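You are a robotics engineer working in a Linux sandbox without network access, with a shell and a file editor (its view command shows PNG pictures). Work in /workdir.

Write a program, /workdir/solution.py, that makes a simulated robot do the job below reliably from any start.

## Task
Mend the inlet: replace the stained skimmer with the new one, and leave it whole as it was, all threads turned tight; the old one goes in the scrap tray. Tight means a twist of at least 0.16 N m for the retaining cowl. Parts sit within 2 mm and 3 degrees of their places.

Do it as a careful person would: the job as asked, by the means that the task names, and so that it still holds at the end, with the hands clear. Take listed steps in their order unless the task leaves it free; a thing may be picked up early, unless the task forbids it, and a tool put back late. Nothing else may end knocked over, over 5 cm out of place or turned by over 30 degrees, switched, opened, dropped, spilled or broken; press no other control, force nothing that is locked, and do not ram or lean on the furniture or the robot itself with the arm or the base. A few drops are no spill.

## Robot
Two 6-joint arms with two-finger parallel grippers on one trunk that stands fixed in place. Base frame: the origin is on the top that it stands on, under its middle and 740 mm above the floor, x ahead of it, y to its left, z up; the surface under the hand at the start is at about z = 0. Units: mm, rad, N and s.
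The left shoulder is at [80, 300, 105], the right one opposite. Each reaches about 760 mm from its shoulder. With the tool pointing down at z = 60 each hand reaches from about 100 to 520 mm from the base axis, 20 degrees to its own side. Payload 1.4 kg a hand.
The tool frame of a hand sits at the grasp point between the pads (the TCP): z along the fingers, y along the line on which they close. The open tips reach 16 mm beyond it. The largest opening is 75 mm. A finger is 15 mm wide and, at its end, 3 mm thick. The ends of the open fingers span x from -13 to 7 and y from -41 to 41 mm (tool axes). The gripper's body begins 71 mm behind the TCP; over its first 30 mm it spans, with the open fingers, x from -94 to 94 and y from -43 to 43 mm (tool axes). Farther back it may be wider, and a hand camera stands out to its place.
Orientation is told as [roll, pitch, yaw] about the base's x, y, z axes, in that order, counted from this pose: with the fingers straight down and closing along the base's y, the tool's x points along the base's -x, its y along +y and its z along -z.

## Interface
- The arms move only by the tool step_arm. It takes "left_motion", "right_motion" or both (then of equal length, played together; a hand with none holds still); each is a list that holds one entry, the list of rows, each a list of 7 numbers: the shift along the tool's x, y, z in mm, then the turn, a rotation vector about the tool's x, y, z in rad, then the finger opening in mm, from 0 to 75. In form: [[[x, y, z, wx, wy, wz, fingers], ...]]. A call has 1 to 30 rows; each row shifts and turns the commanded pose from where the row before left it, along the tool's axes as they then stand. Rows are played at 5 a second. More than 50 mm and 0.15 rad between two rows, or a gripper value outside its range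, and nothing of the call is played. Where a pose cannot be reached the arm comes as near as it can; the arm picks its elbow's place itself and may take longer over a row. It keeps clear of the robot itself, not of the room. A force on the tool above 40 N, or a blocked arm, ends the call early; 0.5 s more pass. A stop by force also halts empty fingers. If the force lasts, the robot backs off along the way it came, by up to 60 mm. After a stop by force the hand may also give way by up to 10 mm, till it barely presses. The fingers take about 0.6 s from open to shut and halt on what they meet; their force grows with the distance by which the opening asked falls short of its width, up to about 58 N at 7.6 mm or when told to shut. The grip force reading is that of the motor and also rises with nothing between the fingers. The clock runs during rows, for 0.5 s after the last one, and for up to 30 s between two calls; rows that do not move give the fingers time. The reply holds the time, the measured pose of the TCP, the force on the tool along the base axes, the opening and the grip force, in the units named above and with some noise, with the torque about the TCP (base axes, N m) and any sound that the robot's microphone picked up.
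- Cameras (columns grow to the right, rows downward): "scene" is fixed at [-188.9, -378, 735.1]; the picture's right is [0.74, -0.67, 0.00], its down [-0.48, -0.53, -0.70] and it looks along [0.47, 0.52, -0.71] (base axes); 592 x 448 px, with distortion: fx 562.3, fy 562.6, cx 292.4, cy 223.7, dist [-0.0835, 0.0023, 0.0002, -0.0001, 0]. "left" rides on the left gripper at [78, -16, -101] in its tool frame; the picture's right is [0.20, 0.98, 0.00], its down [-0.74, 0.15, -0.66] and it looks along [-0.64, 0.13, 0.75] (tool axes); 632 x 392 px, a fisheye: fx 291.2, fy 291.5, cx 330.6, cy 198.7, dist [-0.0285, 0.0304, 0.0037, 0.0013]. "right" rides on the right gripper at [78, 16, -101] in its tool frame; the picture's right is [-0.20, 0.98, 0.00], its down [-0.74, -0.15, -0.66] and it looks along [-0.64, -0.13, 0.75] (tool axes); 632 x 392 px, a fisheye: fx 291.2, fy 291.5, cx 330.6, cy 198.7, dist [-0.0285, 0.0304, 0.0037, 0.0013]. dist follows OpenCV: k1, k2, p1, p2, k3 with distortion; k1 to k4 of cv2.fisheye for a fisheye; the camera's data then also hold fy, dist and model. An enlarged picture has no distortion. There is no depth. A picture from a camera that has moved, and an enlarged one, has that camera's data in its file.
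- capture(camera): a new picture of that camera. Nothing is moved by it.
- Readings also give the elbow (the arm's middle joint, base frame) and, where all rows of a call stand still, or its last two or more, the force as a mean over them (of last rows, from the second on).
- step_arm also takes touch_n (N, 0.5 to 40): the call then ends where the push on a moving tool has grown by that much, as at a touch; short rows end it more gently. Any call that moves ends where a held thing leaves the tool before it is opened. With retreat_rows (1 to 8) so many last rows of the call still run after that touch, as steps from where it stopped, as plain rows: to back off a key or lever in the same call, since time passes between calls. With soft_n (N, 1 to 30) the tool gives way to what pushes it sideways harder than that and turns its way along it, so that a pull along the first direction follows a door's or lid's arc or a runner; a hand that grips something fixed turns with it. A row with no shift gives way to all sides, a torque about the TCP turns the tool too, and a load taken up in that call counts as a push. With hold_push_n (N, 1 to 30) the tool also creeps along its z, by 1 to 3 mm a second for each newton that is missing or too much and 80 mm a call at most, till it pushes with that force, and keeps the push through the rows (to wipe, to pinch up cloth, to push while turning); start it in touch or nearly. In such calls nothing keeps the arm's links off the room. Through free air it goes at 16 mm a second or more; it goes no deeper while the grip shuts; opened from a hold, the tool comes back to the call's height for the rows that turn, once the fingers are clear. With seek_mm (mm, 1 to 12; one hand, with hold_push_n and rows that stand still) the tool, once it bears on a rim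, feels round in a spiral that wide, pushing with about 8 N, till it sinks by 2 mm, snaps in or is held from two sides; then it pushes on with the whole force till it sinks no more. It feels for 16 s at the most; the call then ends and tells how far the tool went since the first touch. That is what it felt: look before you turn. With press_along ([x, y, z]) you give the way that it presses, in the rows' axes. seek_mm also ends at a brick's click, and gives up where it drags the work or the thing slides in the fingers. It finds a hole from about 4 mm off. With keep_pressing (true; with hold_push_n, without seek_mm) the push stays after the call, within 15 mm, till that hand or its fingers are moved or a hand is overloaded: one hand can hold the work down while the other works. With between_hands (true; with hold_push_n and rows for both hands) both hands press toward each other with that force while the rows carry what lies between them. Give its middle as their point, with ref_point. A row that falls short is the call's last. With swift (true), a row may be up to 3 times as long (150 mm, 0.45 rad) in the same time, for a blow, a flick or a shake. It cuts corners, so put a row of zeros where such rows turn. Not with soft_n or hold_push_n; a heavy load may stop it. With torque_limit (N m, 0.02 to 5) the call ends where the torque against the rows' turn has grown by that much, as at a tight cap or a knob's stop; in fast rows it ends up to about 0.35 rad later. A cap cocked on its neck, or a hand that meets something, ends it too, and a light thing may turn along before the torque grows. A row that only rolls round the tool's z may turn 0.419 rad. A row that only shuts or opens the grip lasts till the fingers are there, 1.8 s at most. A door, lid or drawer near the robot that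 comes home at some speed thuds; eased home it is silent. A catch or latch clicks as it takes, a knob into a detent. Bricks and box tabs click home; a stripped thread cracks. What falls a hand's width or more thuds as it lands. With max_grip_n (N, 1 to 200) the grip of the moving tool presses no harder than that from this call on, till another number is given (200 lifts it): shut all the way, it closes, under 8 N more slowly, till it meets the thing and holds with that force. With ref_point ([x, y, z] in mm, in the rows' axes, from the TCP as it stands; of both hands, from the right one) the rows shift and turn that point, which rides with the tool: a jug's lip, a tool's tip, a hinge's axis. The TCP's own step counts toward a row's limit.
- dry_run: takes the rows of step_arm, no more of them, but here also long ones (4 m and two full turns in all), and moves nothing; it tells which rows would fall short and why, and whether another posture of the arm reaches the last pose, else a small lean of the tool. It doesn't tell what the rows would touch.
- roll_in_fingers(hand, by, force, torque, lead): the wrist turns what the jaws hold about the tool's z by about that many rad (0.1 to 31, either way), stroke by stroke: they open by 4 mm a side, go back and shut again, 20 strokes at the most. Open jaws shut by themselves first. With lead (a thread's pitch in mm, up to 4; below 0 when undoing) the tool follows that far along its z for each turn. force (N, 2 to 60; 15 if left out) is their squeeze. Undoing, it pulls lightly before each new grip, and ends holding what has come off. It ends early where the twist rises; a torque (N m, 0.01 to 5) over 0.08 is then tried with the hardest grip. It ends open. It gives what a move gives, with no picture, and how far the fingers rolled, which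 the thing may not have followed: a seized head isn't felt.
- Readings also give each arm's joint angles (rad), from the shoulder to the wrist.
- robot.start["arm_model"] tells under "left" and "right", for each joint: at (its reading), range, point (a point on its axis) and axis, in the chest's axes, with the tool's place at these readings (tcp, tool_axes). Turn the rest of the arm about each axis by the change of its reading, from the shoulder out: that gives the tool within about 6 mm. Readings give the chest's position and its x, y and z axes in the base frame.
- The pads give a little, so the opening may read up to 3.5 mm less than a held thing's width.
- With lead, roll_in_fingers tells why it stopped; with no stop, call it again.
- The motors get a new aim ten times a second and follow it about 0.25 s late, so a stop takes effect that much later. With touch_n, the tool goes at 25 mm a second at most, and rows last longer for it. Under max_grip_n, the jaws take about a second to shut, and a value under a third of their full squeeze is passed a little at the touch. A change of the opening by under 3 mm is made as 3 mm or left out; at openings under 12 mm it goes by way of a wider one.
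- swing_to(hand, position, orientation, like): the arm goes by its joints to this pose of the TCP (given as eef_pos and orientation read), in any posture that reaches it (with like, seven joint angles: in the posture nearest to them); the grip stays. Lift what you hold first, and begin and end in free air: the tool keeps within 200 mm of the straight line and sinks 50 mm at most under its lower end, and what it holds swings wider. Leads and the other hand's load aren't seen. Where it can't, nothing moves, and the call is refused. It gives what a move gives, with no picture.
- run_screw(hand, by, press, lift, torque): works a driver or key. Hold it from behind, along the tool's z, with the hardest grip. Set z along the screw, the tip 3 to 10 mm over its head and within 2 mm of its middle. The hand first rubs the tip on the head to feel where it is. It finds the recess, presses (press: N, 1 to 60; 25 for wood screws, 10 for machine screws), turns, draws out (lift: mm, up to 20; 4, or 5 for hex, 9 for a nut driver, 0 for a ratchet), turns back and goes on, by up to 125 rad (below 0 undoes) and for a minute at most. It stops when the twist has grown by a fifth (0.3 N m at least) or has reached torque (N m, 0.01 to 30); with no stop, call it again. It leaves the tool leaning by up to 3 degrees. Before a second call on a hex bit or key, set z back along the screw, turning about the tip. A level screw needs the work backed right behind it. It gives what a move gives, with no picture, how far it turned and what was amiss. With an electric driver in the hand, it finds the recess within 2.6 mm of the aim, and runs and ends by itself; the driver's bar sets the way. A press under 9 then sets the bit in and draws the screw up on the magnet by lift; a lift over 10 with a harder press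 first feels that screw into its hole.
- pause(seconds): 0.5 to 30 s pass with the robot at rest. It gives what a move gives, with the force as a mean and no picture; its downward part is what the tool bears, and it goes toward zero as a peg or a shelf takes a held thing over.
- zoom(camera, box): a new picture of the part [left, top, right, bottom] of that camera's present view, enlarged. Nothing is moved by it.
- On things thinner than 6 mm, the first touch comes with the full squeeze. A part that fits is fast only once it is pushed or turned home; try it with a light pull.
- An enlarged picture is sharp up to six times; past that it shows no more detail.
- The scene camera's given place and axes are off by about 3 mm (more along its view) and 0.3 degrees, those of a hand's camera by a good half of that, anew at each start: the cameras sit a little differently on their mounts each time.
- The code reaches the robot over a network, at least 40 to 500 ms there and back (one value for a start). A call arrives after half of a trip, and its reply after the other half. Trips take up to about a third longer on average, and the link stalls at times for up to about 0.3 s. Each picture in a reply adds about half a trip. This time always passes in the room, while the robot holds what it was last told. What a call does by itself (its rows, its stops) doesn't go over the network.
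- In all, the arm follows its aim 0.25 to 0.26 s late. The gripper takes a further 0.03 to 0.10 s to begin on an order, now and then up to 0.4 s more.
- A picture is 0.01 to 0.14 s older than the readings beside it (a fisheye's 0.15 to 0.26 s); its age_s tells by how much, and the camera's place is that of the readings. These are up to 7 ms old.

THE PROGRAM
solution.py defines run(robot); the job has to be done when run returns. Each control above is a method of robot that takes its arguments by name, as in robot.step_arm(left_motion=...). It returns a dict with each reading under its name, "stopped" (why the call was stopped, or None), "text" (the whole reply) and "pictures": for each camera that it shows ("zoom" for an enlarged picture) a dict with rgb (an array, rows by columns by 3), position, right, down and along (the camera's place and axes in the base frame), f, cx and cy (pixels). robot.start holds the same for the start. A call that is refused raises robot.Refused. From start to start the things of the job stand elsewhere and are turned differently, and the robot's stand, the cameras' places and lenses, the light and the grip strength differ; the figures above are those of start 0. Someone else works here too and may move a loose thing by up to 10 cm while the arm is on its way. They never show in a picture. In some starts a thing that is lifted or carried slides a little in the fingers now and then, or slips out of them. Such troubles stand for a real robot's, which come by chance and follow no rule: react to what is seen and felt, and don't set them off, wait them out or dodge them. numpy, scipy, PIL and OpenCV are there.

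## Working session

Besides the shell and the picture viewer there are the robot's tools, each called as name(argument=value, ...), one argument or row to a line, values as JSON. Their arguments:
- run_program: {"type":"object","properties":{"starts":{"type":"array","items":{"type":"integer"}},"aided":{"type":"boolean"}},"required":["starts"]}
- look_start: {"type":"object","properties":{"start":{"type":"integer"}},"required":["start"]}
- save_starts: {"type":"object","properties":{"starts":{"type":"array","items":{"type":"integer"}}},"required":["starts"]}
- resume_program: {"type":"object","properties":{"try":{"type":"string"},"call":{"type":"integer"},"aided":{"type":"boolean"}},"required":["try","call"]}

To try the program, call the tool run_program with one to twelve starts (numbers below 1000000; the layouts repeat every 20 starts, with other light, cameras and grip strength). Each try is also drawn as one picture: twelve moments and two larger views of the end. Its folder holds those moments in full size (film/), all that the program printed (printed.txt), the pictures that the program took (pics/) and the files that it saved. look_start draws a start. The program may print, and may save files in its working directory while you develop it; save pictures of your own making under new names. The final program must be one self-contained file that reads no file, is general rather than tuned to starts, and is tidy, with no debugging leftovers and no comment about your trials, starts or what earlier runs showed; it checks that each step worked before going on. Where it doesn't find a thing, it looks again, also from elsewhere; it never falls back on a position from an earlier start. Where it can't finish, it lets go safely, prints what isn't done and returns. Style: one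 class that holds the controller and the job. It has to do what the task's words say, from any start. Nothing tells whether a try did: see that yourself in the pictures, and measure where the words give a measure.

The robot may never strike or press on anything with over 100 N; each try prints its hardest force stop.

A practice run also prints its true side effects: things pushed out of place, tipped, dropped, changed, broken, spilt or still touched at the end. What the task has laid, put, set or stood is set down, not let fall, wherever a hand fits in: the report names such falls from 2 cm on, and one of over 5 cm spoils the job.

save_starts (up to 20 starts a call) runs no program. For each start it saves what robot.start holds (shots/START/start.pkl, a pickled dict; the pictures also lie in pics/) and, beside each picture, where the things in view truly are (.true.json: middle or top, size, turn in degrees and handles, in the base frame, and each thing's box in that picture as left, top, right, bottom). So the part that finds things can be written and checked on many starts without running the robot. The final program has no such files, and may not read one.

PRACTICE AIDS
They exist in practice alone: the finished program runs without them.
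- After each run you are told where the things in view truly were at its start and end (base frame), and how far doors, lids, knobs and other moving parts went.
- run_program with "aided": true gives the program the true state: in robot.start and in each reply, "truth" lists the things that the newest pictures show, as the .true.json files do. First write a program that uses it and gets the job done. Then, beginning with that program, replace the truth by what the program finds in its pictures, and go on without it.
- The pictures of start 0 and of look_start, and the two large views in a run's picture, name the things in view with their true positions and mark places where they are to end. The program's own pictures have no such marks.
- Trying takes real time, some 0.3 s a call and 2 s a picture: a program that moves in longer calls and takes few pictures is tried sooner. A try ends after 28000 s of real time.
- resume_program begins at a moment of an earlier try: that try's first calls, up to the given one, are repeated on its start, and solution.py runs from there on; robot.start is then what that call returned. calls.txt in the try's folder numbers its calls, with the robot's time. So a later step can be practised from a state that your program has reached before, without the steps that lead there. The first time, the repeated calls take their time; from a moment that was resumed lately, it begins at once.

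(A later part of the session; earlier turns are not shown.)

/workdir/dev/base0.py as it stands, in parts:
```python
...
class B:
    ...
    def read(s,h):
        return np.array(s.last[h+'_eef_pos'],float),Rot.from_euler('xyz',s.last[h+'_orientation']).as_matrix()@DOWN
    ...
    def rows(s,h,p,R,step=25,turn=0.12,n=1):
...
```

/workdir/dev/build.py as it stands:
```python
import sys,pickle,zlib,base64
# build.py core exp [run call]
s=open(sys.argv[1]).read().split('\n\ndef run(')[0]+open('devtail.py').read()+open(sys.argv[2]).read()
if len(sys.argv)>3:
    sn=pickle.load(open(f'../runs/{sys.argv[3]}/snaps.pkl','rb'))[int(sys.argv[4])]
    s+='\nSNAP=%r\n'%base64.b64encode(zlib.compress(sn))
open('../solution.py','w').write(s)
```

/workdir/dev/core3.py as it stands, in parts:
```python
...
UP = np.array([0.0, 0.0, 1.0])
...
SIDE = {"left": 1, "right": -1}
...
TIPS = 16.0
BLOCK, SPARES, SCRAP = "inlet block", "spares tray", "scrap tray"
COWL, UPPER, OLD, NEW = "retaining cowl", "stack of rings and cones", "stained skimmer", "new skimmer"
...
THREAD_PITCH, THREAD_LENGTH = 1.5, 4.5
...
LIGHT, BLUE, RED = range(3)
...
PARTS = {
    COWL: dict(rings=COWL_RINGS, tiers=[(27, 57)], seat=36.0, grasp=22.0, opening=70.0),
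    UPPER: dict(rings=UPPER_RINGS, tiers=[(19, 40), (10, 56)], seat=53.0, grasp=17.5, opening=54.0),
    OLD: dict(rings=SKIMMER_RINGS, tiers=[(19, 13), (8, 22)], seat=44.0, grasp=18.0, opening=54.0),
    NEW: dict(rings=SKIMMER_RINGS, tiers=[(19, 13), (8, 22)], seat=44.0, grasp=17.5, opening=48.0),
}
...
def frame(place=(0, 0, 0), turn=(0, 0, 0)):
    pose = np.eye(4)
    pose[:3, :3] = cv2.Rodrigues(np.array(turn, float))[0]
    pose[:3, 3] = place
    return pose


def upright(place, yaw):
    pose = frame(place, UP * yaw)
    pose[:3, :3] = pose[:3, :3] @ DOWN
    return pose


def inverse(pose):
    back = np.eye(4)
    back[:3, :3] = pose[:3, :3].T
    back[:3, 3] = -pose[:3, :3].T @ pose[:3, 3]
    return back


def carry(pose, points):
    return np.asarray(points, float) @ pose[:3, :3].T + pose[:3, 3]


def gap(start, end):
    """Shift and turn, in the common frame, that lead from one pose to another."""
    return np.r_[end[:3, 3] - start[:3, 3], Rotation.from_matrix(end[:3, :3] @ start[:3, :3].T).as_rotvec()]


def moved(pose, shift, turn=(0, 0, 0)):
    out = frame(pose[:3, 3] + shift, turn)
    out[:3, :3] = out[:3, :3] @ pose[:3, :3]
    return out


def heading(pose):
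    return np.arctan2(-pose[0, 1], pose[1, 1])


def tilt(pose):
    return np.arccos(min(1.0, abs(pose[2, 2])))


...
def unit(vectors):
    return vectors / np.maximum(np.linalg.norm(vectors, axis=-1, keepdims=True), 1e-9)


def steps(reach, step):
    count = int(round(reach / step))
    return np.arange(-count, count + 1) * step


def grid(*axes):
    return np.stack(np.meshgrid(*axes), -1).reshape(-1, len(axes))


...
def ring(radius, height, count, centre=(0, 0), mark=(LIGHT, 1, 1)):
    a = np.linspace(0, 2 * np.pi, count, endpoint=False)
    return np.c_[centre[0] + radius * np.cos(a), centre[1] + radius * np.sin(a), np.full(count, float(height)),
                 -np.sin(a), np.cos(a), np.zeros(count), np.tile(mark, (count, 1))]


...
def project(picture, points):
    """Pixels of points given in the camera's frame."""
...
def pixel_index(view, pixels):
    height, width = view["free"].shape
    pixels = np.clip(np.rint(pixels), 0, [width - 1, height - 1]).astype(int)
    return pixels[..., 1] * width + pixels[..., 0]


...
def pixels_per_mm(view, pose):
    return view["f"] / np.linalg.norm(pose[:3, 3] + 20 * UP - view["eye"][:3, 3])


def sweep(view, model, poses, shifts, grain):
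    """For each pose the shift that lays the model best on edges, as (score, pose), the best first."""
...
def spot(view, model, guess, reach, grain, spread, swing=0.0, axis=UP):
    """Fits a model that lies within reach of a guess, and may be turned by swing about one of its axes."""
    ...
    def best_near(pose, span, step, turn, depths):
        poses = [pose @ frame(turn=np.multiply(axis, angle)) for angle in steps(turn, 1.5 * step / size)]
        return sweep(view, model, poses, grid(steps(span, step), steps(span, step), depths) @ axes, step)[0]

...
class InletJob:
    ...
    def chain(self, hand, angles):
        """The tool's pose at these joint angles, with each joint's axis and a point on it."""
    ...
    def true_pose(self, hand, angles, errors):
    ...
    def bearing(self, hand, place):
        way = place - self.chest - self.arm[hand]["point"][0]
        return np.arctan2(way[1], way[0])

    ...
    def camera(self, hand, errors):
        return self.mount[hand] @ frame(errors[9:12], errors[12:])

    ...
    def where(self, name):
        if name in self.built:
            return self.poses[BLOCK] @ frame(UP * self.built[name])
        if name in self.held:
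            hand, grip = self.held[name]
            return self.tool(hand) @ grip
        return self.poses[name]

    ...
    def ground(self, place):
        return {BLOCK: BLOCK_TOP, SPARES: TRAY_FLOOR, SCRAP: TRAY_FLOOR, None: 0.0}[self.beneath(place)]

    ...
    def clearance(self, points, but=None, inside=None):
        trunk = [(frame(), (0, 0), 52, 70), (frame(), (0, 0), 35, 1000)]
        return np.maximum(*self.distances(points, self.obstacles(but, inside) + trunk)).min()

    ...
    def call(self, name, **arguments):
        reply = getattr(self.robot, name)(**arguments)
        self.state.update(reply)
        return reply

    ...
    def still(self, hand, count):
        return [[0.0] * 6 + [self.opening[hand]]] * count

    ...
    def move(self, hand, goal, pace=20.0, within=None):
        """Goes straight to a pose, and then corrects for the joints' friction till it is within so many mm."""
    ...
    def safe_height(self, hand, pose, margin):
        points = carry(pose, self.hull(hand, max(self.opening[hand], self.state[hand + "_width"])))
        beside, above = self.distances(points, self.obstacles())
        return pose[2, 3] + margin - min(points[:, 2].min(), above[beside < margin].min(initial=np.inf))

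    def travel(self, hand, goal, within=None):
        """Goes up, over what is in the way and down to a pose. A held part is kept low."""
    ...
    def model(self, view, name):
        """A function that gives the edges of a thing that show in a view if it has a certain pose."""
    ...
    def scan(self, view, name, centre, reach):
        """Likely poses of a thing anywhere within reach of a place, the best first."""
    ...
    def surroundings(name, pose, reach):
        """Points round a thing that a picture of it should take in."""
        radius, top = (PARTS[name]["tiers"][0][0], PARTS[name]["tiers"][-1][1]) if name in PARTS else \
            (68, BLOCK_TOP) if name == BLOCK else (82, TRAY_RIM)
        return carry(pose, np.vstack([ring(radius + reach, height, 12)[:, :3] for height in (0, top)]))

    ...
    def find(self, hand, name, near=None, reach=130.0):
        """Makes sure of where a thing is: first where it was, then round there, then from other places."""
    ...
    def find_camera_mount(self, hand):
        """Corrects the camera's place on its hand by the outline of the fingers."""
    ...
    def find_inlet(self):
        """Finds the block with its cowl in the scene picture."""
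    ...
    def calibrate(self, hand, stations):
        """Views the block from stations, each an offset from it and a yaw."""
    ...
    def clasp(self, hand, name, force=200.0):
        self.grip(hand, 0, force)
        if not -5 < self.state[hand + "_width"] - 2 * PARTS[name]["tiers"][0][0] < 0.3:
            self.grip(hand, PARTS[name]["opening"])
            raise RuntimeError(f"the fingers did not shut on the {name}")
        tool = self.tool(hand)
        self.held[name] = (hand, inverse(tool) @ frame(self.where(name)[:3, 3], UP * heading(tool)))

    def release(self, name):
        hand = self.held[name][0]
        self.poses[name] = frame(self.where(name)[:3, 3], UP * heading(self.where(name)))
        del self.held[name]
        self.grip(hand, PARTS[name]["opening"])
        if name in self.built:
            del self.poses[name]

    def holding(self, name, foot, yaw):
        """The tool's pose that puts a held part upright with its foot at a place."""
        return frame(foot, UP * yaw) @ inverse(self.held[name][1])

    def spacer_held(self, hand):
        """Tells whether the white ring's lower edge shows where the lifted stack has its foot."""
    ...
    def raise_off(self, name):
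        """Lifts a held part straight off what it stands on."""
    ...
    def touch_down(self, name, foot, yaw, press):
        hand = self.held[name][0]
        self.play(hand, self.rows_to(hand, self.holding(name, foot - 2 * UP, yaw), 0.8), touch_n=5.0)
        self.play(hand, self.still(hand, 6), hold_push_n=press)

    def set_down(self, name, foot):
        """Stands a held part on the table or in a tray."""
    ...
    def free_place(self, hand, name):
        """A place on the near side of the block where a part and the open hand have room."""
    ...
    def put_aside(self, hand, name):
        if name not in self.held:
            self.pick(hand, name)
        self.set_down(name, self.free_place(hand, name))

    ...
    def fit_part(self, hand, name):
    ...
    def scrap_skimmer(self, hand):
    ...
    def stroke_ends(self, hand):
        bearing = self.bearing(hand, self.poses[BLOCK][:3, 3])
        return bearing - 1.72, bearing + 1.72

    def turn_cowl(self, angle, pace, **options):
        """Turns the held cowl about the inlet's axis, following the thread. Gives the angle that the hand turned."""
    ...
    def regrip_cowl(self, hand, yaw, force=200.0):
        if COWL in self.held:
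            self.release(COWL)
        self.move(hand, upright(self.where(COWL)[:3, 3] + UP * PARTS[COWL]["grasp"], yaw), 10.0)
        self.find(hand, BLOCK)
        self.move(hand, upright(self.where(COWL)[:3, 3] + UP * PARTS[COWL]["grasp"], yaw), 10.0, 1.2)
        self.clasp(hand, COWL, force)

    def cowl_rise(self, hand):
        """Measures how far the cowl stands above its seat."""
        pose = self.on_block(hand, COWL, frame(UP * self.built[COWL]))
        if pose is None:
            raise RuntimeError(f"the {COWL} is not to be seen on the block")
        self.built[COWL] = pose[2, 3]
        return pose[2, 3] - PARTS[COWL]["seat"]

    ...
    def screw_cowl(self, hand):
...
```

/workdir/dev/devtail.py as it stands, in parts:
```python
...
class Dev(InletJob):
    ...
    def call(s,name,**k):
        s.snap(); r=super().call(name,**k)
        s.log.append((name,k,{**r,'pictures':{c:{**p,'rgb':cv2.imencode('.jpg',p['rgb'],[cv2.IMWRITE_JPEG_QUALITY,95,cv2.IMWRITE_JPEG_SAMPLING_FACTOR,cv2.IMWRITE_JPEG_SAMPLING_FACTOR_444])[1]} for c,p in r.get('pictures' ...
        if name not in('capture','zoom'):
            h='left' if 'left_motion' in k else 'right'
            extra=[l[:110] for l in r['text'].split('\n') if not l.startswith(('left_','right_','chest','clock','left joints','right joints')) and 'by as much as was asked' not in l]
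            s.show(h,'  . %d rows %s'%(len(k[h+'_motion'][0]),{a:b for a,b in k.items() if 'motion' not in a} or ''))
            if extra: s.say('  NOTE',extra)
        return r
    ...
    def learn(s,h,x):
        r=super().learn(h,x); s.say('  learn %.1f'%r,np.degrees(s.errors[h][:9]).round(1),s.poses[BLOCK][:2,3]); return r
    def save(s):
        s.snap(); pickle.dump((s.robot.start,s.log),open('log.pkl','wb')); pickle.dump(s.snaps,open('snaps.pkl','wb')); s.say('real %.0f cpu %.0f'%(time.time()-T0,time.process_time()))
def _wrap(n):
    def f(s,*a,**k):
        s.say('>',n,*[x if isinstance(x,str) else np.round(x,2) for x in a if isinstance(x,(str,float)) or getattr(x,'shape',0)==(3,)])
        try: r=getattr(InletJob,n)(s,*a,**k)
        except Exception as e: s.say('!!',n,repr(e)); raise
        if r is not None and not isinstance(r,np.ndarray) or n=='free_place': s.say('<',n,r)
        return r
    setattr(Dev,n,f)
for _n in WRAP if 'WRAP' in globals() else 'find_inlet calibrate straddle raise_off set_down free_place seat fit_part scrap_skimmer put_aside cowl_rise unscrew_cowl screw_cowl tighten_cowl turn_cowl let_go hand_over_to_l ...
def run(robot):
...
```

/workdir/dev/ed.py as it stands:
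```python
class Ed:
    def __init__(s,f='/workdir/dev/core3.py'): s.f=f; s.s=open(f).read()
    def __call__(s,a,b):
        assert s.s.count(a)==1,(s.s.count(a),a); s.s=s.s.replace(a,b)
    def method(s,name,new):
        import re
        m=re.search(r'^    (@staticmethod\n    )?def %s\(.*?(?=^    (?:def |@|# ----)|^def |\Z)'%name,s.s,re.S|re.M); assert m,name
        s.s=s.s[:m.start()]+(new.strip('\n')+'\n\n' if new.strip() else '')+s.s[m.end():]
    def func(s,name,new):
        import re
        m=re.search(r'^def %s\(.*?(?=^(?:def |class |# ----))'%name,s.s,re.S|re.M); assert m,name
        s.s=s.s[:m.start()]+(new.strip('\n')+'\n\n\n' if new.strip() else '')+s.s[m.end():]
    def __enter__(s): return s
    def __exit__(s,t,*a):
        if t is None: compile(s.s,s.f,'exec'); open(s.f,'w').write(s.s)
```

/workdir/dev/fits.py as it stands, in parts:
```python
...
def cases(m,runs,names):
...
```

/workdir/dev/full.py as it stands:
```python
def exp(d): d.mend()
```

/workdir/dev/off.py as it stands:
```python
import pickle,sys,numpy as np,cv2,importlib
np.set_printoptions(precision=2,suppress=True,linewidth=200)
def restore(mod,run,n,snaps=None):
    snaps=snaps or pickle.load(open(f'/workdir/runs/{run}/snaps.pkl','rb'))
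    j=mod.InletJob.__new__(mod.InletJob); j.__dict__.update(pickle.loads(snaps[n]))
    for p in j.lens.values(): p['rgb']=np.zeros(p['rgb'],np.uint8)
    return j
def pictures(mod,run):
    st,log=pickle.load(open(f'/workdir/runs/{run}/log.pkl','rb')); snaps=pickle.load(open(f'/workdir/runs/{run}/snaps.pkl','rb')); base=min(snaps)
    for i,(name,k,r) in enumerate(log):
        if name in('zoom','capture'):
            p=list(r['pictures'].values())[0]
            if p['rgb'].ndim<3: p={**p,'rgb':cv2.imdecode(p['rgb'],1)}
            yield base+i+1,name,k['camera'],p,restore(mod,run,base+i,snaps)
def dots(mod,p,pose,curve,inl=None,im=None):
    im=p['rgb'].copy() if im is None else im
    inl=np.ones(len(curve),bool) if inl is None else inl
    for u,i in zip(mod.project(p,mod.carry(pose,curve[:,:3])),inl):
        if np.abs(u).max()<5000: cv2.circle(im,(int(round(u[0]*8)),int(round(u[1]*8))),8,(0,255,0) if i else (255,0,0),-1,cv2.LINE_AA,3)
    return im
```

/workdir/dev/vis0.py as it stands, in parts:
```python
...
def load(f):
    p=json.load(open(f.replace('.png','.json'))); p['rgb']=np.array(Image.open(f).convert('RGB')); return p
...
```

View /workdir/pics/m.png

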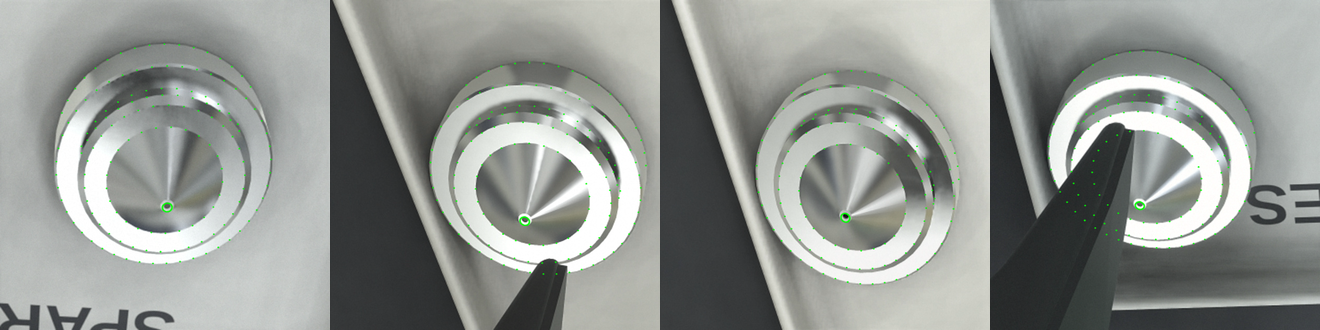

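```bash
cd /workdir/dev; cat > t11.py <<'E'
import json,pickle,numpy as np,sys
from core3 import *
E=[]
for n in range(36):
    T={t['name']:t for t in json.load(open(f'../shots/{n}/pics/000_scene.true.json'))['things'] if 'centre' in t}
    class R: Refused=Exception
    r=R(); r.start=pickle.load(open(f'../shots/{n}/start.pkl','rb')); r.capture=lambda camera:r.start
    j=InletJob(r); j.find_inlet(); p=j.poses[BLOCK]
    E.append([*(p[:2,3]-T[BLOCK]['centre'][:2]),np.degrees(heading(p))])
E=np.array(E); print(E.mean(0).round(1),E.std(0).round(1),np.abs(E).max(0).round(1))
E
python3 t11.py; grep -h "learn" ../runs/019_start{23,27,32,34}/dev.txt | awk 'NR%9==5||NR%9==0' | cut -c1-120
```

```text
[ 0.9 -0.3  0. ] [4.3 5.1 0. ] [10. 17.  0.]
#16 t30   learn 0.8 [-0.  -0.6  0.1 -0.6 -1.   1.9  0.1  0.   0. ] [291.34 -13.81]
#125 t239   learn 1.4 [-0.  -0.2  0.1 -0.3  0.7 -1.2  0.   0.  -0. ] [291.98 -11.27]
#16 t35   learn 1.5 [-0.  -1.1  0.4  2.   0.4  0.9  0.1  0.2  0.3] [278.81  -8.93]
#126 t283   learn 1.0 [-0.  -0.3 -0.1 -4.   0.4 -6.   0.1 -0.1 -0. ] [309.62 -16.41]
#16 t37   learn 1.4 [-0.  -0.9  0.1  3.4 -1.1 -0.9  0.1  0.2  0.7] [270.26  36.72]
#121 t288   learn 1.5 [-0.  -0.5  0.4 -0.8  1.4 -3.6  0.   0.1  0. ] [291.8   35.33]
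#46 t58   learn 1.4 [-0.  -1.4  0.5  1.4  2.7  0.1  0.1  0.2  0.2] [283.69  -2.39]
#153 t272   learn 1.3 [-0.  -0.8 -0.1 -5.6  0.1  2.3  0.1  0.   0.1] [315.74  -6.97]
```

```bash
cd /workdir/dev; cat > t12.py <<'E'
import core3 as m,fits,numpy as np,glob
from core3 import *
runs=[d.split('/')[-1] for d in glob.glob('../runs/019_*')]
R={}
for c in fits.cases(m,runs,[OLD,NEW]):
    if not c['ok']: continue
    v=c['view']; p=frame(c['pos']); px=project(v,carry(inverse(v['eye'])@p,np.vstack([ring(17,9,24),ring(12,13,24)])[:,:3])); i=pixel_index(v,px); i=i[v['free'].ravel()[i]>0]
    R.setdefault((c['name'],c['run']),[]).append(np.median(v['layers'][BLUE].ravel()[i]))
for n in (OLD,NEW): print(n,[(round(float(min(x)),2),round(float(max(x)),2)) for k,x in R.items() if k[0]==n])
E
python3 t12.py
```

```text
stained skimmer [(-0.63, -0.6), (-0.56, -0.53), (-0.56, -0.54), (-0.65, -0.63), (-0.66, -0.63), (-0.62, -0.59), (-0.64, -0.62), (-0.63, -0.58), (-0.65, -0.61), (-0.71, -0.68), (-0.62, -0.6)]
new skimmer [(-0.02, -0.0), (0.05, 0.09), (-0.01, 0.05), (0.01, 0.03), (-0.07, 0.0), (0.01, 0.03), (-0.07, -0.04), (-0.01, 0.01), (0.02, 0.05), (-0.13, -0.05), (0.0, 0.03)]
```

```bash
cd /workdir/dev; cp core3.py core4.py; sed -i 's/core3.py/core4.py/' ed.py; cat > /tmp/e.py <<'E'
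import sys; sys.path.insert(0,'/workdir/dev')
from ed import Ed
with Ed() as rep:
    rep('''The left hand unscrews the cowl and sets it and the parts above the skimmer aside, the right hand takes
the stained skimmer to the scrap tray, and the left hand builds the inlet up again on the new skimmer.
''','''The hand on the side of the spares unscrews the cowl and sets it and the parts above the skimmer aside,
the other hand takes the stained skimmer to the scrap tray, and the first builds the inlet up again.
''')
    rep('''# Likely size of an arm's errors: joint offsets, sag per N m, shift and turn of the camera on its mount.
ARM_SPREAD = np.r_[np.radians([1.5, 1.5, 1.5, 2.5, 2.5, 2.5, 0.15, 0.3, 0.6]), [0.3] * 3, np.radians([0.25] * 3)]
''','''# Likely size of an arm's errors: joint offsets, sag per N m, shift and turn of the camera, shift of the shoulder.
ARM_SPREAD = np.r_[np.radians([1.5, 1.5, 1.5, 2.5, 2.5, 2.5, 0.15, 0.3, 0.6]), [0.3] * 3, np.radians([0.25] * 3), 6, 6]
# Where the left hand views the block from to learn them, as offset and yaw; the right hand mirrors this.
STATIONS = [(-30, 140, 125, -1.35), (-115, 30, 100, -0.25), (-100, -50, 110, 0.4), (0, 0, 135, 0.75), (0, 0, 130, -2.3)]
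''')
    rep('''def wrap(angle''','''def lean(pose):
    """The least turn that takes the upright to a pose's z axis."""
    return unit(np.cross(UP, pose[:3, 2])) * tilt(pose)


def wrap(angle''')
    rep('''    rough = [guess] + [best_near(guess, reach, grain, swing, [depth * grain])[1] for depth in (-4, 0, 4)]
    fine = [best_near(pose, 1.4 * grain, grain / 3, min(swing, grain / size), steps(3 * grain, grain)) for pose in rough]
    pose = max(fine, key=lambda item: item[0])[1]
    reaches = np.array([1.2, 0.6, 0.3, 0.0] if grain > 1 else [0.7, 0.4, 0.0]) * grain * pixels_per_mm(view, pose)
''','''    rough = [guess] + [best_near(guess, reach, grain, swing, [share * spread[2]])[1] for share in (-2, 0, 2)]
    fine = [best_near(pose, 1.4 * grain, max(0.33, grain / 3), min(swing, 1.5 * grain / size), steps(1.5, 0.5) * spread[2]) for pose in rough]
    pose = max(fine, key=lambda item: item[0])[1]
    reaches = np.array([1.2, 0.6, 0.3, 0.0]) * grain * pixels_per_mm(view, pose)
''')
    rep("for angle in steps(turn, 1.5 * step / size)]","for angle in steps(turn, max(1.5 * step, 0.5 * turn) / size)]") if 0 else None
    rep('''        self.block_for_left = None
''','''        self.hand_at = {}
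        self.unscrewed = 0.0
''')
    rep('''        return self.chain(hand, angles)[0]

    def solve''','''        return moved(self.chain(hand, angles)[0], [*errors[15:], 0])

    def solve''')
    rep("frame(errors[9:12], errors[12:])","frame(errors[9:12], errors[12:15])")
    rep('''    def beneath(self, place):''','''    def load(self, hand):
        return next((name for name, (holder, _) in self.held.items() if holder == hand), None)

    def over_inlet(self, place):
        return np.linalg.norm(place[:2] - self.poses[BLOCK][:2, 3]) < 10

    def resting_place(self, name, place):
        """Where a part's foot comes to rest if it goes down from a place."""
        if self.over_inlet(place):
            return self.poses[BLOCK][:3, 3] + UP * (PARTS[name]["seat"] + THREAD_LENGTH * (name == COWL))
        return np.array([*place[:2], self.ground(place)])

    def beneath(self, place):''')
    rep.method('choose_yaw','''
    def choose_yaw(self, hand, places, name=None, wish=None, square_to=None, slant=(0, 0, 0)):
        """The yaw with the most room for the hand, open round a part, at these places, and its merit in mm of clearance."""
        wish = self.yaw(hand, self.tool(hand)) if wish is None else wish
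        hull, rated = self.hull(hand, PARTS[name]["opening"] if name else 75.0, laden=name not in self.held), []
        yaws = self.bearing(hand, places[0]) + steps(1.75, 0.175)
        if square_to is not None:
            yaws = np.unique(np.round((yaws - square_to) / (np.pi / 6))) * np.pi / 6 + square_to
        for yaw in yaws:
            poses = [moved(upright(place, yaw), 0, slant) for place in places]
            merit = min(14.0, *(self.clearance(carry(pose, hull), name, self.beneath(pose[:3, 3])) for pose in poses))
            for pose in poses:
                angles, room = self.solve(hand, pose)
                askew = tilt(inverse(pose) @ self.true_pose(hand, angles, self.errors[hand]))
                merit -= 100 * max(0.0, 0.15 - room) + 60 * askew + 20 * abs(pose[2, 1])
            rated.append((merit - abs(yaw - wish), yaw, merit))
        return max(rated)[1:]
''')
    rep.method('play','''
    def play(self, hand, rows, **options):
        """Plays rows and tells whether all were played."""
        for first in range(0, len(rows), 30):
            reply = self.call("step_arm", **{hand + "_motion": [rows[first:first + 30]]}, **options)
            self.mind_load(hand)
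            if "out of reach" in reply["text"]:
                self.wrist_reserve = min(0.16, self.wrist_reserve + 0.03)
            if reply["stopped"] or "out of reach" in reply["text"]:
                return False
        return True

    def mind_load(self, hand):
        """Notices when the grip on a part has gone slack or the part has left the fingers."""
        name = self.load(hand)
        if name is None:
            return
        slack = self.state[hand + "_grip_force"] < 5
        if slack:
            self.call("step_arm", **{hand + "_motion": [self.still(hand, 10)]})
        if self.state[hand + "_width"] < 2 * PARTS[name]["tiers"][0][0] - 12:
            if name not in self.built:
                self.poses[name] = frame(self.resting_place(name, self.where(name)[:3, 3]))
            del self.held[name]
            raise RuntimeError(f"the {name} slipped out of the fingers")
        if slack:
            raise RuntimeError(f"the grip on the {name} went slack")
''')
    rep.method('lose','')
    rep('''        laden = any(holder == hand for holder, _ in self.held.values())
        margin, pace, floor = (7.0, 10.0, 0.0) if laden else (10.0, 20.0, 90.0)
''','''        margin, pace, floor = (7.0, 10.0, 0.0) if self.load(hand) else (10.0, 20.0, 90.0)
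''')
    rep('''        pose, on_edge, covariance = spot(view, self.model(view, name), guess, reach, 1.0 if name in PARTS else 2.5, spread, swing, axis)
''','''        pose, on_edge, covariance = spot(view, self.model(view, name), guess, reach, 0.6 if name in PARTS else 2.5, spread, swing, axis)
        if name in (OLD, NEW) and self.stained(view, pose) != (name == OLD):
            return None, None
''')
    rep('''    def fit(self, view''','''    @staticmethod
    def stained(view, pose):
        """Tells a brown skimmer from a bright one."""
        points = np.vstack([ring(17, 9, 24), ring(12, 13, 24)])[:, :3]
        index = pixel_index(view, project(view, carry(inverse(view["eye"]) @ pose, points)))
        return np.median(view["layers"][BLUE].ravel()[index]) < -0.33

    def fit(self, view''')
    rep.method('observe','''
    def observe(self, hand, name, guess=None, reach=8.0, leaning=False):
        """Looks closely at where a thing should stand, or lean on something, and notes its pose if it is there."""
        name = BLOCK if name in self.built else name
        guess = self.where(name) if guess is None else guess
        view = self.view(hand, self.surroundings(name, guess, reach))
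        if name not in PARTS:
            pose, _ = self.fit(view, name, guess, reach, [3, 3, 2.5, 0.002, 0.002, 0.05], swing=0.15)
        elif leaning:
            pose = self.fit_leaning(view, name, guess, reach)
        else:
            pose, _ = self.fit(view, name, guess, reach, [2, 2, 2, *[0.01 + tilt(guess) / 8] * 2, 1e-4])
        if pose is None or abs(pose[2, 3] - guess[2, 3]) > (20 if leaning else 9):
            return False
        self.poses[name] = moved(frame(pose[:3, 3], UP * heading(pose)), 0, lean(pose) * (tilt(pose) > 0.06))
        return True

    def fit_leaning(self, view, name, guess, reach):
        """The pose of a part whose middle is within reach of that of a guess, however it is tilted by up to 35 degrees."""
        middle = frame(UP * PARTS[name]["tiers"][0][1] * 0.75)
        turns = [turn for turn in grid(steps(0.6, 0.1), steps(0.6, 0.1), [0]) if np.linalg.norm(turn) < 0.62]
        poses = [frame(guess[:3, 3] + 5 * UP) @ middle @ frame(turn=turn) @ inverse(middle) for turn in turns]
        shifts = grid(steps(reach, 0.8), steps(reach, 0.8), [0]) @ view["eye"][:3, :3].T
        for _, pose in sweep(view, self.model(view, name), poses, shifts, 0.8)[:4]:
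            pose, _ = self.fit(view, name, pose, 2.0, [2, 2, 4, 0.08, 0.08, 1e-4])
            if pose is not None:
                return pose
        return None
''')
    rep.method('search_here','''
    def search_here(self, hand, name, centre, reach):
        guesses = self.scan(self.view(hand), name, centre, reach)
        if name not in PARTS:
            return any(self.observe(hand, name, guess, 12.0) for guess in guesses)
        if np.linalg.norm(centre[:2] - self.poses[BLOCK][:2, 3]) < 40:
            guesses.insert(0, frame(self.resting_place(name, self.poses[BLOCK][:3, 3])))
        return any(self.observe(hand, name, guess, 8.0, leaning) for leaning in (False, True) for guess in guesses)
''')
    rep('''centre[1] + y, 135])''','''centre[1] + y, 100 if self.load(hand) else 135])''')
    rep('''0.0 if any(holder == hand for holder, _ in self.held.values()) else 75.0''','''0.0 if self.load(hand) else 75.0''')
    rep.method('check_grip','''
    def measure_grip(self, name):
        """Measures how a part sits in the fingers now. Tells whether that is still as they took it."""
        hand, guess = self.held[name][0], self.where(name)
        view = self.view(hand, self.surroundings(name, guess, 8.0))
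        for reach, swing in ((4.0, 0.06), (14.0, 0.45)):
            pose, _ = self.fit(view, name, guess, reach, [2, 2, 2, 0.01, 0.05, 1e-4], swing, axis=(0, 1, 0))
            if pose is not None:
                grip = inverse(self.tool(hand)) @ pose
                self.held[name] = (hand, grip)
                return np.abs(grip[:3, 3] - UP * PARTS[name]["grasp"]).max() < 4.5 and tilt(grip) < 0.09
        return False

    def check_grip(self, name):
        if not self.measure_grip(name):
            raise RuntimeError(f"the {name} has slid in the fingers")
        return self.where(name)
''')
    rep('''        """Finds the block with its cowl in the scene picture."""
''','''        """Finds the block with its cowl in the scene picture. Both arms are then made to agree with this place."""
''')
    rep('''self.fit(view, BLOCK, guess, reach, [10.0] * 3 + [0.06] * 3, swing=0.15)''','''self.fit(view, BLOCK, guess, reach, [10, 10, 7, 0.06, 0.06, 0.06], swing=0.15)''')
    rep.method('learn','''
    def learn(self, hand, sightings):
        """Fits the arm's errors and the block's heading to sightings. Gives the worst miss in standard deviations."""
        noise = np.diag([0.6] * 3 + [0.0025] * 3) ** 2
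        weights = [np.linalg.cholesky(np.linalg.inv(noise + 4 * covariance)).T for _, _, covariance in sightings]

        def block(v):
            return frame([*self.poses[BLOCK][:2, 3], 0], UP * (heading(self.poses[BLOCK]) + v[-1]))

        def misses(v):
            errors = v[:-1] * ARM_SPREAD
            seen = [self.true_pose(hand, angles, errors) @ self.camera(hand, errors) @ pose for angles, pose, _ in sightings]
            return np.concatenate([weight @ gap(np.eye(4), inverse(pose) @ block(v)) for weight, pose in zip(weights, seen)] + [v])

        fit = least_squares(misses, np.r_[self.errors[hand] / ARM_SPREAD, 0], max_nfev=8)
        self.errors[hand], self.poses[BLOCK] = fit.x[:-1] * ARM_SPREAD, block(fit.x)
        return np.abs(fit.fun[:6 * len(sightings)]).max()
''')
    rep('''    def calibrate(self, hand, stations):
        """Views the block from stations, each an offset from it and a yaw."""
        self.opening[hand] = 75.0
        self.rest(hand)
''','''    def calibrate(self, hand):
''')
    rep("for x, y, z, yaw in stations:","for x, y, z, yaw in STATIONS:")
    rep("len(stations) - 1","len(STATIONS) - 1")
    rep('''    # ---- taking and placing
''','''    def survey(self, hand):
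        """Learns an arm's errors and finds out which tray stands on its side."""
        for each in SIDE:
            self.rest(each)
        self.calibrate(hand)
        for tray in (SCRAP, SPARES):
            if tray not in self.hand_at:
                with suppress(RuntimeError):
                    self.find(hand, tray, moved(self.poses[BLOCK], [-10, 175 * SIDE[hand], 0]))
                    self.hand_at[tray] = hand
                    return
        raise RuntimeError(f"no tray is to be seen on the {hand}")

    # ---- taking and placing
''')
    rep('''import cv2
''','''from contextlib import suppress

import cv2
''')
    rep.method('straddle','''
    def straddle(self, hand, name, yaw=None):
        """Brings the open fingers down on either side of a part, along its axis, looking at it all the way."""
        part = PARTS[name]
        low, high = part["grasp"], part["tiers"][-1][1] + TIPS + 12

        def above(height):
            pose = self.where(name)
            return frame(pose[:3, 3], lean(pose)) @ upright(UP * height, turn)

        for _ in range(5):
            if name == NEW:
                self.find(hand, SPARES)
                self.find(hand, NEW, None if NEW in self.poses else self.poses[SPARES])
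            first, turn = self.where(name), yaw
            self.opening[hand] = part["opening"]
            if yaw is None:
                guide = UPPER if name == UPPER else self.beneath(first[:3, 3])
                square_to = heading(self.where(guide)) if guide and tilt(first) < 0.06 else None
                turn = self.choose_yaw(hand, carry(first, [UP * low, UP * (low + 25)]), name, None, square_to, lean(first))[0]
            self.travel(hand, above(high))
            self.find(hand, name)
            for height, within in ((low + 13, 1.3), (low, 1.0)):
                change = gap(first, self.where(name))
                if np.linalg.norm(change[:3]) > 10 or np.linalg.norm(change[3:5]) > 0.1:
                    break
                self.move(hand, above(height), 8.0, within)
                if not self.observe(hand, name, reach=5.0):
                    break
            else:
                if np.linalg.norm(gap(self.tool(hand), above(low))[:3]) > 1.3:
                    self.move(hand, above(low), 4.0, 1.0)
                return
        raise RuntimeError(f"the fingers do not get round the {name}")
''')
    rep('''        tool = self.tool(hand)
        self.held[name] = (hand, inverse(tool) @ frame(self.where(name)[:3, 3], UP * heading(tool)))
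''','''        tool, pose = self.tool(hand), self.where(name)
        self.held[name] = (hand, inverse(tool) @ frame(pose[:3, 3], lean(pose)) @ frame(turn=UP * heading(tool)))
''')
    rep('''        self.built.pop(name, None)
        self.poses.pop(name, None)
        self.move(hand, self.holding(name, foot + 5.5 * UP, yaw), 1.5, 1.3)
        if name == UPPER and not self.spacer_held(hand):
            self.touch_down(name, foot, yaw, 5.0)
            self.release(name)
            self.poses[name] = moved(self.poses[name], 0, 0.2 * UP)
            raise RuntimeError("the spacer ring stayed behind")
        self.check_grip(name)
        rise = self.safe_height(hand, self.holding(name, foot, yaw), 7.0) - self.holding(name, foot, yaw)[2, 3]
        for height in np.linspace(5.5, rise, int(np.ceil(max(0, rise - 9) / 25)) + 1)[1:]:
            self.move(hand, self.holding(name, foot + height * UP, yaw), 4.0, 1.5)
''','''        self.built.pop(name, None)
        self.poses.pop(name, None)
        if tilt(self.where(name)) > 0.06:
            rise = UP * (2 + PARTS[name]["tiers"][0][0] * np.sin(tilt(self.where(name))))
            self.move(hand, moved(self.tool(hand), rise), 3.0)
            foot = foot + rise
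        self.move(hand, self.holding(name, foot + 5.5 * UP, yaw), 1.5, 1.3)
        self.check_grip(name)
        if name == UPPER and not self.spacer_held(hand):
            self.put_down(name)
            self.poses[name] = moved(self.poses[name], 0, 0.2 * UP)
            raise RuntimeError("the spacer ring stayed behind")
        rise = self.safe_height(hand, self.holding(name, foot, yaw), 7.0) - self.holding(name, foot, yaw)[2, 3]
        for height in np.linspace(5.5, rise, int(np.ceil(max(0, rise - 9) / 25)) + 1)[1:]:
            self.move(hand, self.holding(name, foot + height * UP, yaw), 4.0, 1.5)
            self.check_grip(name)
''')
    rep('''        pose = self.check_grip(UPPER)
        view =''','''        pose = self.where(UPPER)
        view =''')
    rep.method('pick','''
    def pick(self, hand, name):
        if name not in self.held:
            self.straddle(hand, name)
            self.clasp(hand, name)
            self.raise_off(name)
''')
    rep.s=rep.s.replace('''        if name not in self.held:
            self.pick(hand, name)
''','''        self.pick(hand, name)
''')
    rep('''        if OLD not in self.held:
            self.pick(hand, OLD)
''','''        self.pick(hand, OLD)
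''')
    rep('''            if COWL not in self.held:
                self.pick(hand, COWL)
''','''            self.pick(hand, COWL)
''')
    rep('''        self.check_grip(name)
        self.move(hand, self.holding(name, foot + 5 * UP, yaw), 3.0, 1.5)
''','''        self.measure_grip(name)
        self.move(hand, self.holding(name, foot + 5 * UP, yaw), 3.0, 1.5)
''')
    rep('''    def withdraw(self''','''    def put_down(self, name):
        """Lets go of a part in the safest way: where it is, if it is low or over the inlet, or else at a free place."""
        hand, place = self.held[name][0], self.where(name)[:3, 3]
        if name in self.built:
            return self.release(name)
        foot = self.resting_place(name, place)
        if place[2] - foot[2] > 14 and not self.over_inlet(place):
            return self.set_down(name, self.free_place(hand, name))
        for _ in range(3):
            self.touch_down(name, foot, self.yaw(hand, self.tool(hand)), 5.0)
            if self.where(name)[2, 3] < foot[2] + 4.5:
                break
        self.release(name)
        self.poses[name] = moved(self.poses[name], foot - self.poses[name][:3, 3])

    def withdraw(self''')
    rep.method('unscrew_cowl','''
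    def unscrew_cowl(self, hand):
        """Turns the cowl till its thread has run out and it follows a light lift."""
        self.straddle(hand, COWL, self.stroke_ends(hand)[0])
        for number in range(12):
            start, end = self.stroke_ends(hand)
            if number:
                self.regrip_cowl(hand, start)
            else:
                self.clasp(hand, COWL)
            self.unscrewed += self.turn_cowl(end - start, 0.13)
            if self.unscrewed > 2 * np.pi * THREAD_LENGTH / THREAD_PITCH + 0.5:
                tool = self.tool(hand)
                self.move(hand, moved(tool, 4 * UP), 0.8, 1.2)
                if self.cowl_rise(hand) > THREAD_LENGTH + 1.5:
                    del self.built[COWL]
                    self.check_grip(COWL)
                    self.raise_off(COWL)
                    return
                self.move(hand, tool, 0.8, 1.0)
            self.cowl_rise(hand)
        raise RuntimeError(f"the {COWL} does not come off")
''')
    i=rep.s.index('    # ---- the job\n')
    rep.s=rep.s[:i]+'''    # ---- the job

    def remove_cowl(self):
        if COWL in self.built:
            self.unscrew_cowl(self.hand_at[SPARES])
        self.put_aside(self.hand_at[SPARES], COWL)

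    def remove_skimmer(self):
        self.rest(self.hand_at[SPARES])
        self.scrap_skimmer(self.hand_at[SCRAP])

    def fit_skimmer(self):
        hand = self.hand_at[SPARES]
        self.rest(self.hand_at[SCRAP])
        if NEW not in self.poses and NEW not in self.held:
            self.travel(hand, upright(self.poses[SPARES][:3, 3] * [1, 1, 0] + [-20, 0, 110], 0.0))
        self.fit_part(hand, NEW)

    def insist(self, step):
        """Does a step, with further tries after trouble. A part that has slid is first put down, to be taken anew."""
        for tries_left in (4, 3, 2, 1, 0):
            try:
                for name in list(self.held):
                    if name in self.built or not self.measure_grip(name):
                        self.put_down(name)
                return step()
            except RuntimeError as trouble:
                if not tries_left:
                    raise
                print(f"Trying again: {trouble}.")

    def let_go(self):
        for name in list(self.held) * 2:
            with suppress(RuntimeError, self.robot.Refused):
                if name in self.held:
                    self.put_down(name)
        for hand in SIDE:
            with suppress(RuntimeError, self.robot.Refused):
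                if BLOCK in self.poses and not self.load(hand):
                    self.rest(hand)

    def mend(self):
        plan = [("find the inlet", self.find_inlet),
                ("look round with the right hand", lambda: self.survey("right")),
                ("look round with the left hand", lambda: self.survey("left")),
                ("take the cowl off", self.remove_cowl),
                ("take the rings and cones off", lambda: self.put_aside(self.hand_at[SPARES], UPPER)),
                ("put the stained skimmer in the scrap tray", self.remove_skimmer),
                ("fit the new skimmer", self.fit_skimmer),
                ("fit the rings and cones", lambda: self.fit_part(self.hand_at[SPARES], UPPER)),
                ("screw the cowl on tight", lambda: self.screw_cowl(self.hand_at[SPARES]))]
        for hand in SIDE:
            self.find_camera_mount(hand)
        try:
            while plan:
                self.insist(plan[0][1])
                plan.pop(0)
        except (RuntimeError, self.robot.Refused) as trouble:
            print(f"Stopped: {trouble}. Not done: {'; '.join(words for words, _ in plan)}.")
        self.let_go()
        if not plan:
            print("The inlet is mended.")


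def run(robot):
    InletJob(robot).mend()
'''
    rep.method('rest','''
    def rest(self, hand):
        goal = upright([self.poses[BLOCK][0, 3] - 30, 300 * SIDE[hand], 130], 0.0)
        if np.linalg.norm(gap(self.tool(hand), goal)[:3]) > 15:
            self.travel(hand, goal)
''')
E
python3 /tmp/e.py && python3 -m pyflakes core4.py; sed -i "s/hand_over_to_left hand_over_to_right lose spacer_held/survey remove_skimmer fit_skimmer put_down spacer_held/; s/def _wrap(n):/def _mind(s,h):\n    try: InletJob.mind_load(s,h)\n    except RuntimeError as e: s.say('!! SLIP',repr(e)); raise\nDev.mind_load=_mind\ndef _wrap(n):/" devtail.py
python3 - <<'E'
import re
s=open('/workdir/dev/devtail.py').read()
s=s.replace("np.degrees(s.errors[h][:9]).round(1),s.poses[BLOCK][:2,3]","np.degrees(s.errors[h][:9]).round(1),s.errors[h][15:].round(),s.poses[BLOCK][:2,3]")
s=s.replace("{a:b for a,b in k.items() if 'motion' not in a} or ''","' '.join('%s=%.3g'%(a[:8],b) for a,b in k.items() if 'motion' not in a)")
open('/workdir/dev/devtail.py','w').write(s)
E
cat > t13.py <<'E'
import core4 as m,fits,numpy as np,glob,sys,time
from core4 import *
from multiprocessing import Pool
def one(r):
    out=[];t=time.time()
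    for c in fits.cases(m,[r],[NEW,OLD,UPPER,COWL,BLOCK,SPARES,SCRAP]):
        name=c['name']; j=c['j']
        if c['n']<20 or (name==BLOCK and c['n']%3): continue
        if name in PARTS:
            p,_=j.fit(c['view'],name,c['guess'],*((4.0,[2,2,2,.01,.05,1e-4],.06,(0,1,0)) if c['held'] else (8.0,[2,2,2,.01,.01,1e-4])))
        else: p,_=j.fit(c['view'],name,c['guess'],12.0,[3,3,2.5,.002,.002,.05],.15)
        out.append((r,c['n'],name,c['ok'],None if p is None else np.linalg.norm(p[:3,3]-c['pos'])))
    return out
import off
_r=off.restore
def restore(*a):
    j=_r(*a)
    for h in j.errors: j.errors[h]=np.r_[j.errors[h],0,0][:17]
    return j
off.restore=restore
if __name__=='__main__':
    R=sum(Pool(4).map(one,[d.split('/')[-1] for d in glob.glob('../runs/019_*')][:8]),[])
    for n in (NEW,OLD,UPPER,COWL,BLOCK,SPARES,SCRAP):
        x=[e[4] for e in R if e[2]==n and e[3] and e[4] is not None]
        print(n,len(x),np.percentile(x,[50,95,100]).round(2),'lost',[(e[0][-2:],e[1]) for e in R if e[2]==n and e[3] and (e[4] is None or e[4]>2)],'gained',[(e[0][-2:],e[1]) for e in R if e[2]==n and not e[3] and e[4] is not None])
E
nproc; time OMP_NUM_THREADS=1 python3 t13.py
```

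```text
2
new skimmer 70 [0.05 0.08 0.12] lost [] gained [('27', 165), ('28', 154)]
stained skimmer 21 [0.07 0.13 0.16] lost [] gained []
stack of rings and cones 105 [0.05 0.11 0.14] lost [] gained []
retaining cowl 200 [0.06 0.1  2.18] lost [('28', 237)] gained []
inlet block 152 [0.05 0.09 0.37] lost [('27', 120)] gained []
spares tray 10 [0.06 0.48 0.77] lost [] gained []
scrap tray 18 [0.06 0.11 0.12] lost [] gained []
python3.13: No module named pyflakes

real	1m41.949s
user	3m8.516s
sys	0m7.633s
```

```bash
cd /workdir/dev; cat > /tmp/e.py <<'E'
import sys; sys.path.insert(0,'/workdir/dev')
from ed import Ed
with Ed() as rep:
    rep('''        foot = self.resting_place(name, place)
        if place[2] - foot[2] > 14 and not self.over_inlet(place):
            return self.set_down(name, self.free_place(hand, name))
        for _ in range(3):
            self.touch_down(name, foot, self.yaw(hand, self.tool(hand)), 5.0)
''','''        foot, yaw = self.resting_place(name, place), self.yaw(hand, self.tool(hand))
        if place[2] - foot[2] > 14:
            if not self.over_inlet(place):
                return self.set_down(name, self.free_place(hand, name))
            self.move(hand, self.holding(name, [*foot[:2], place[2]], yaw), 3.0, 1.0)
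        for _ in range(3):
            self.touch_down(name, foot, yaw, 5.0)
''')
E
python3 /tmp/e.py; python3 build.py core4.py full.py
```

```text
(no output)
```

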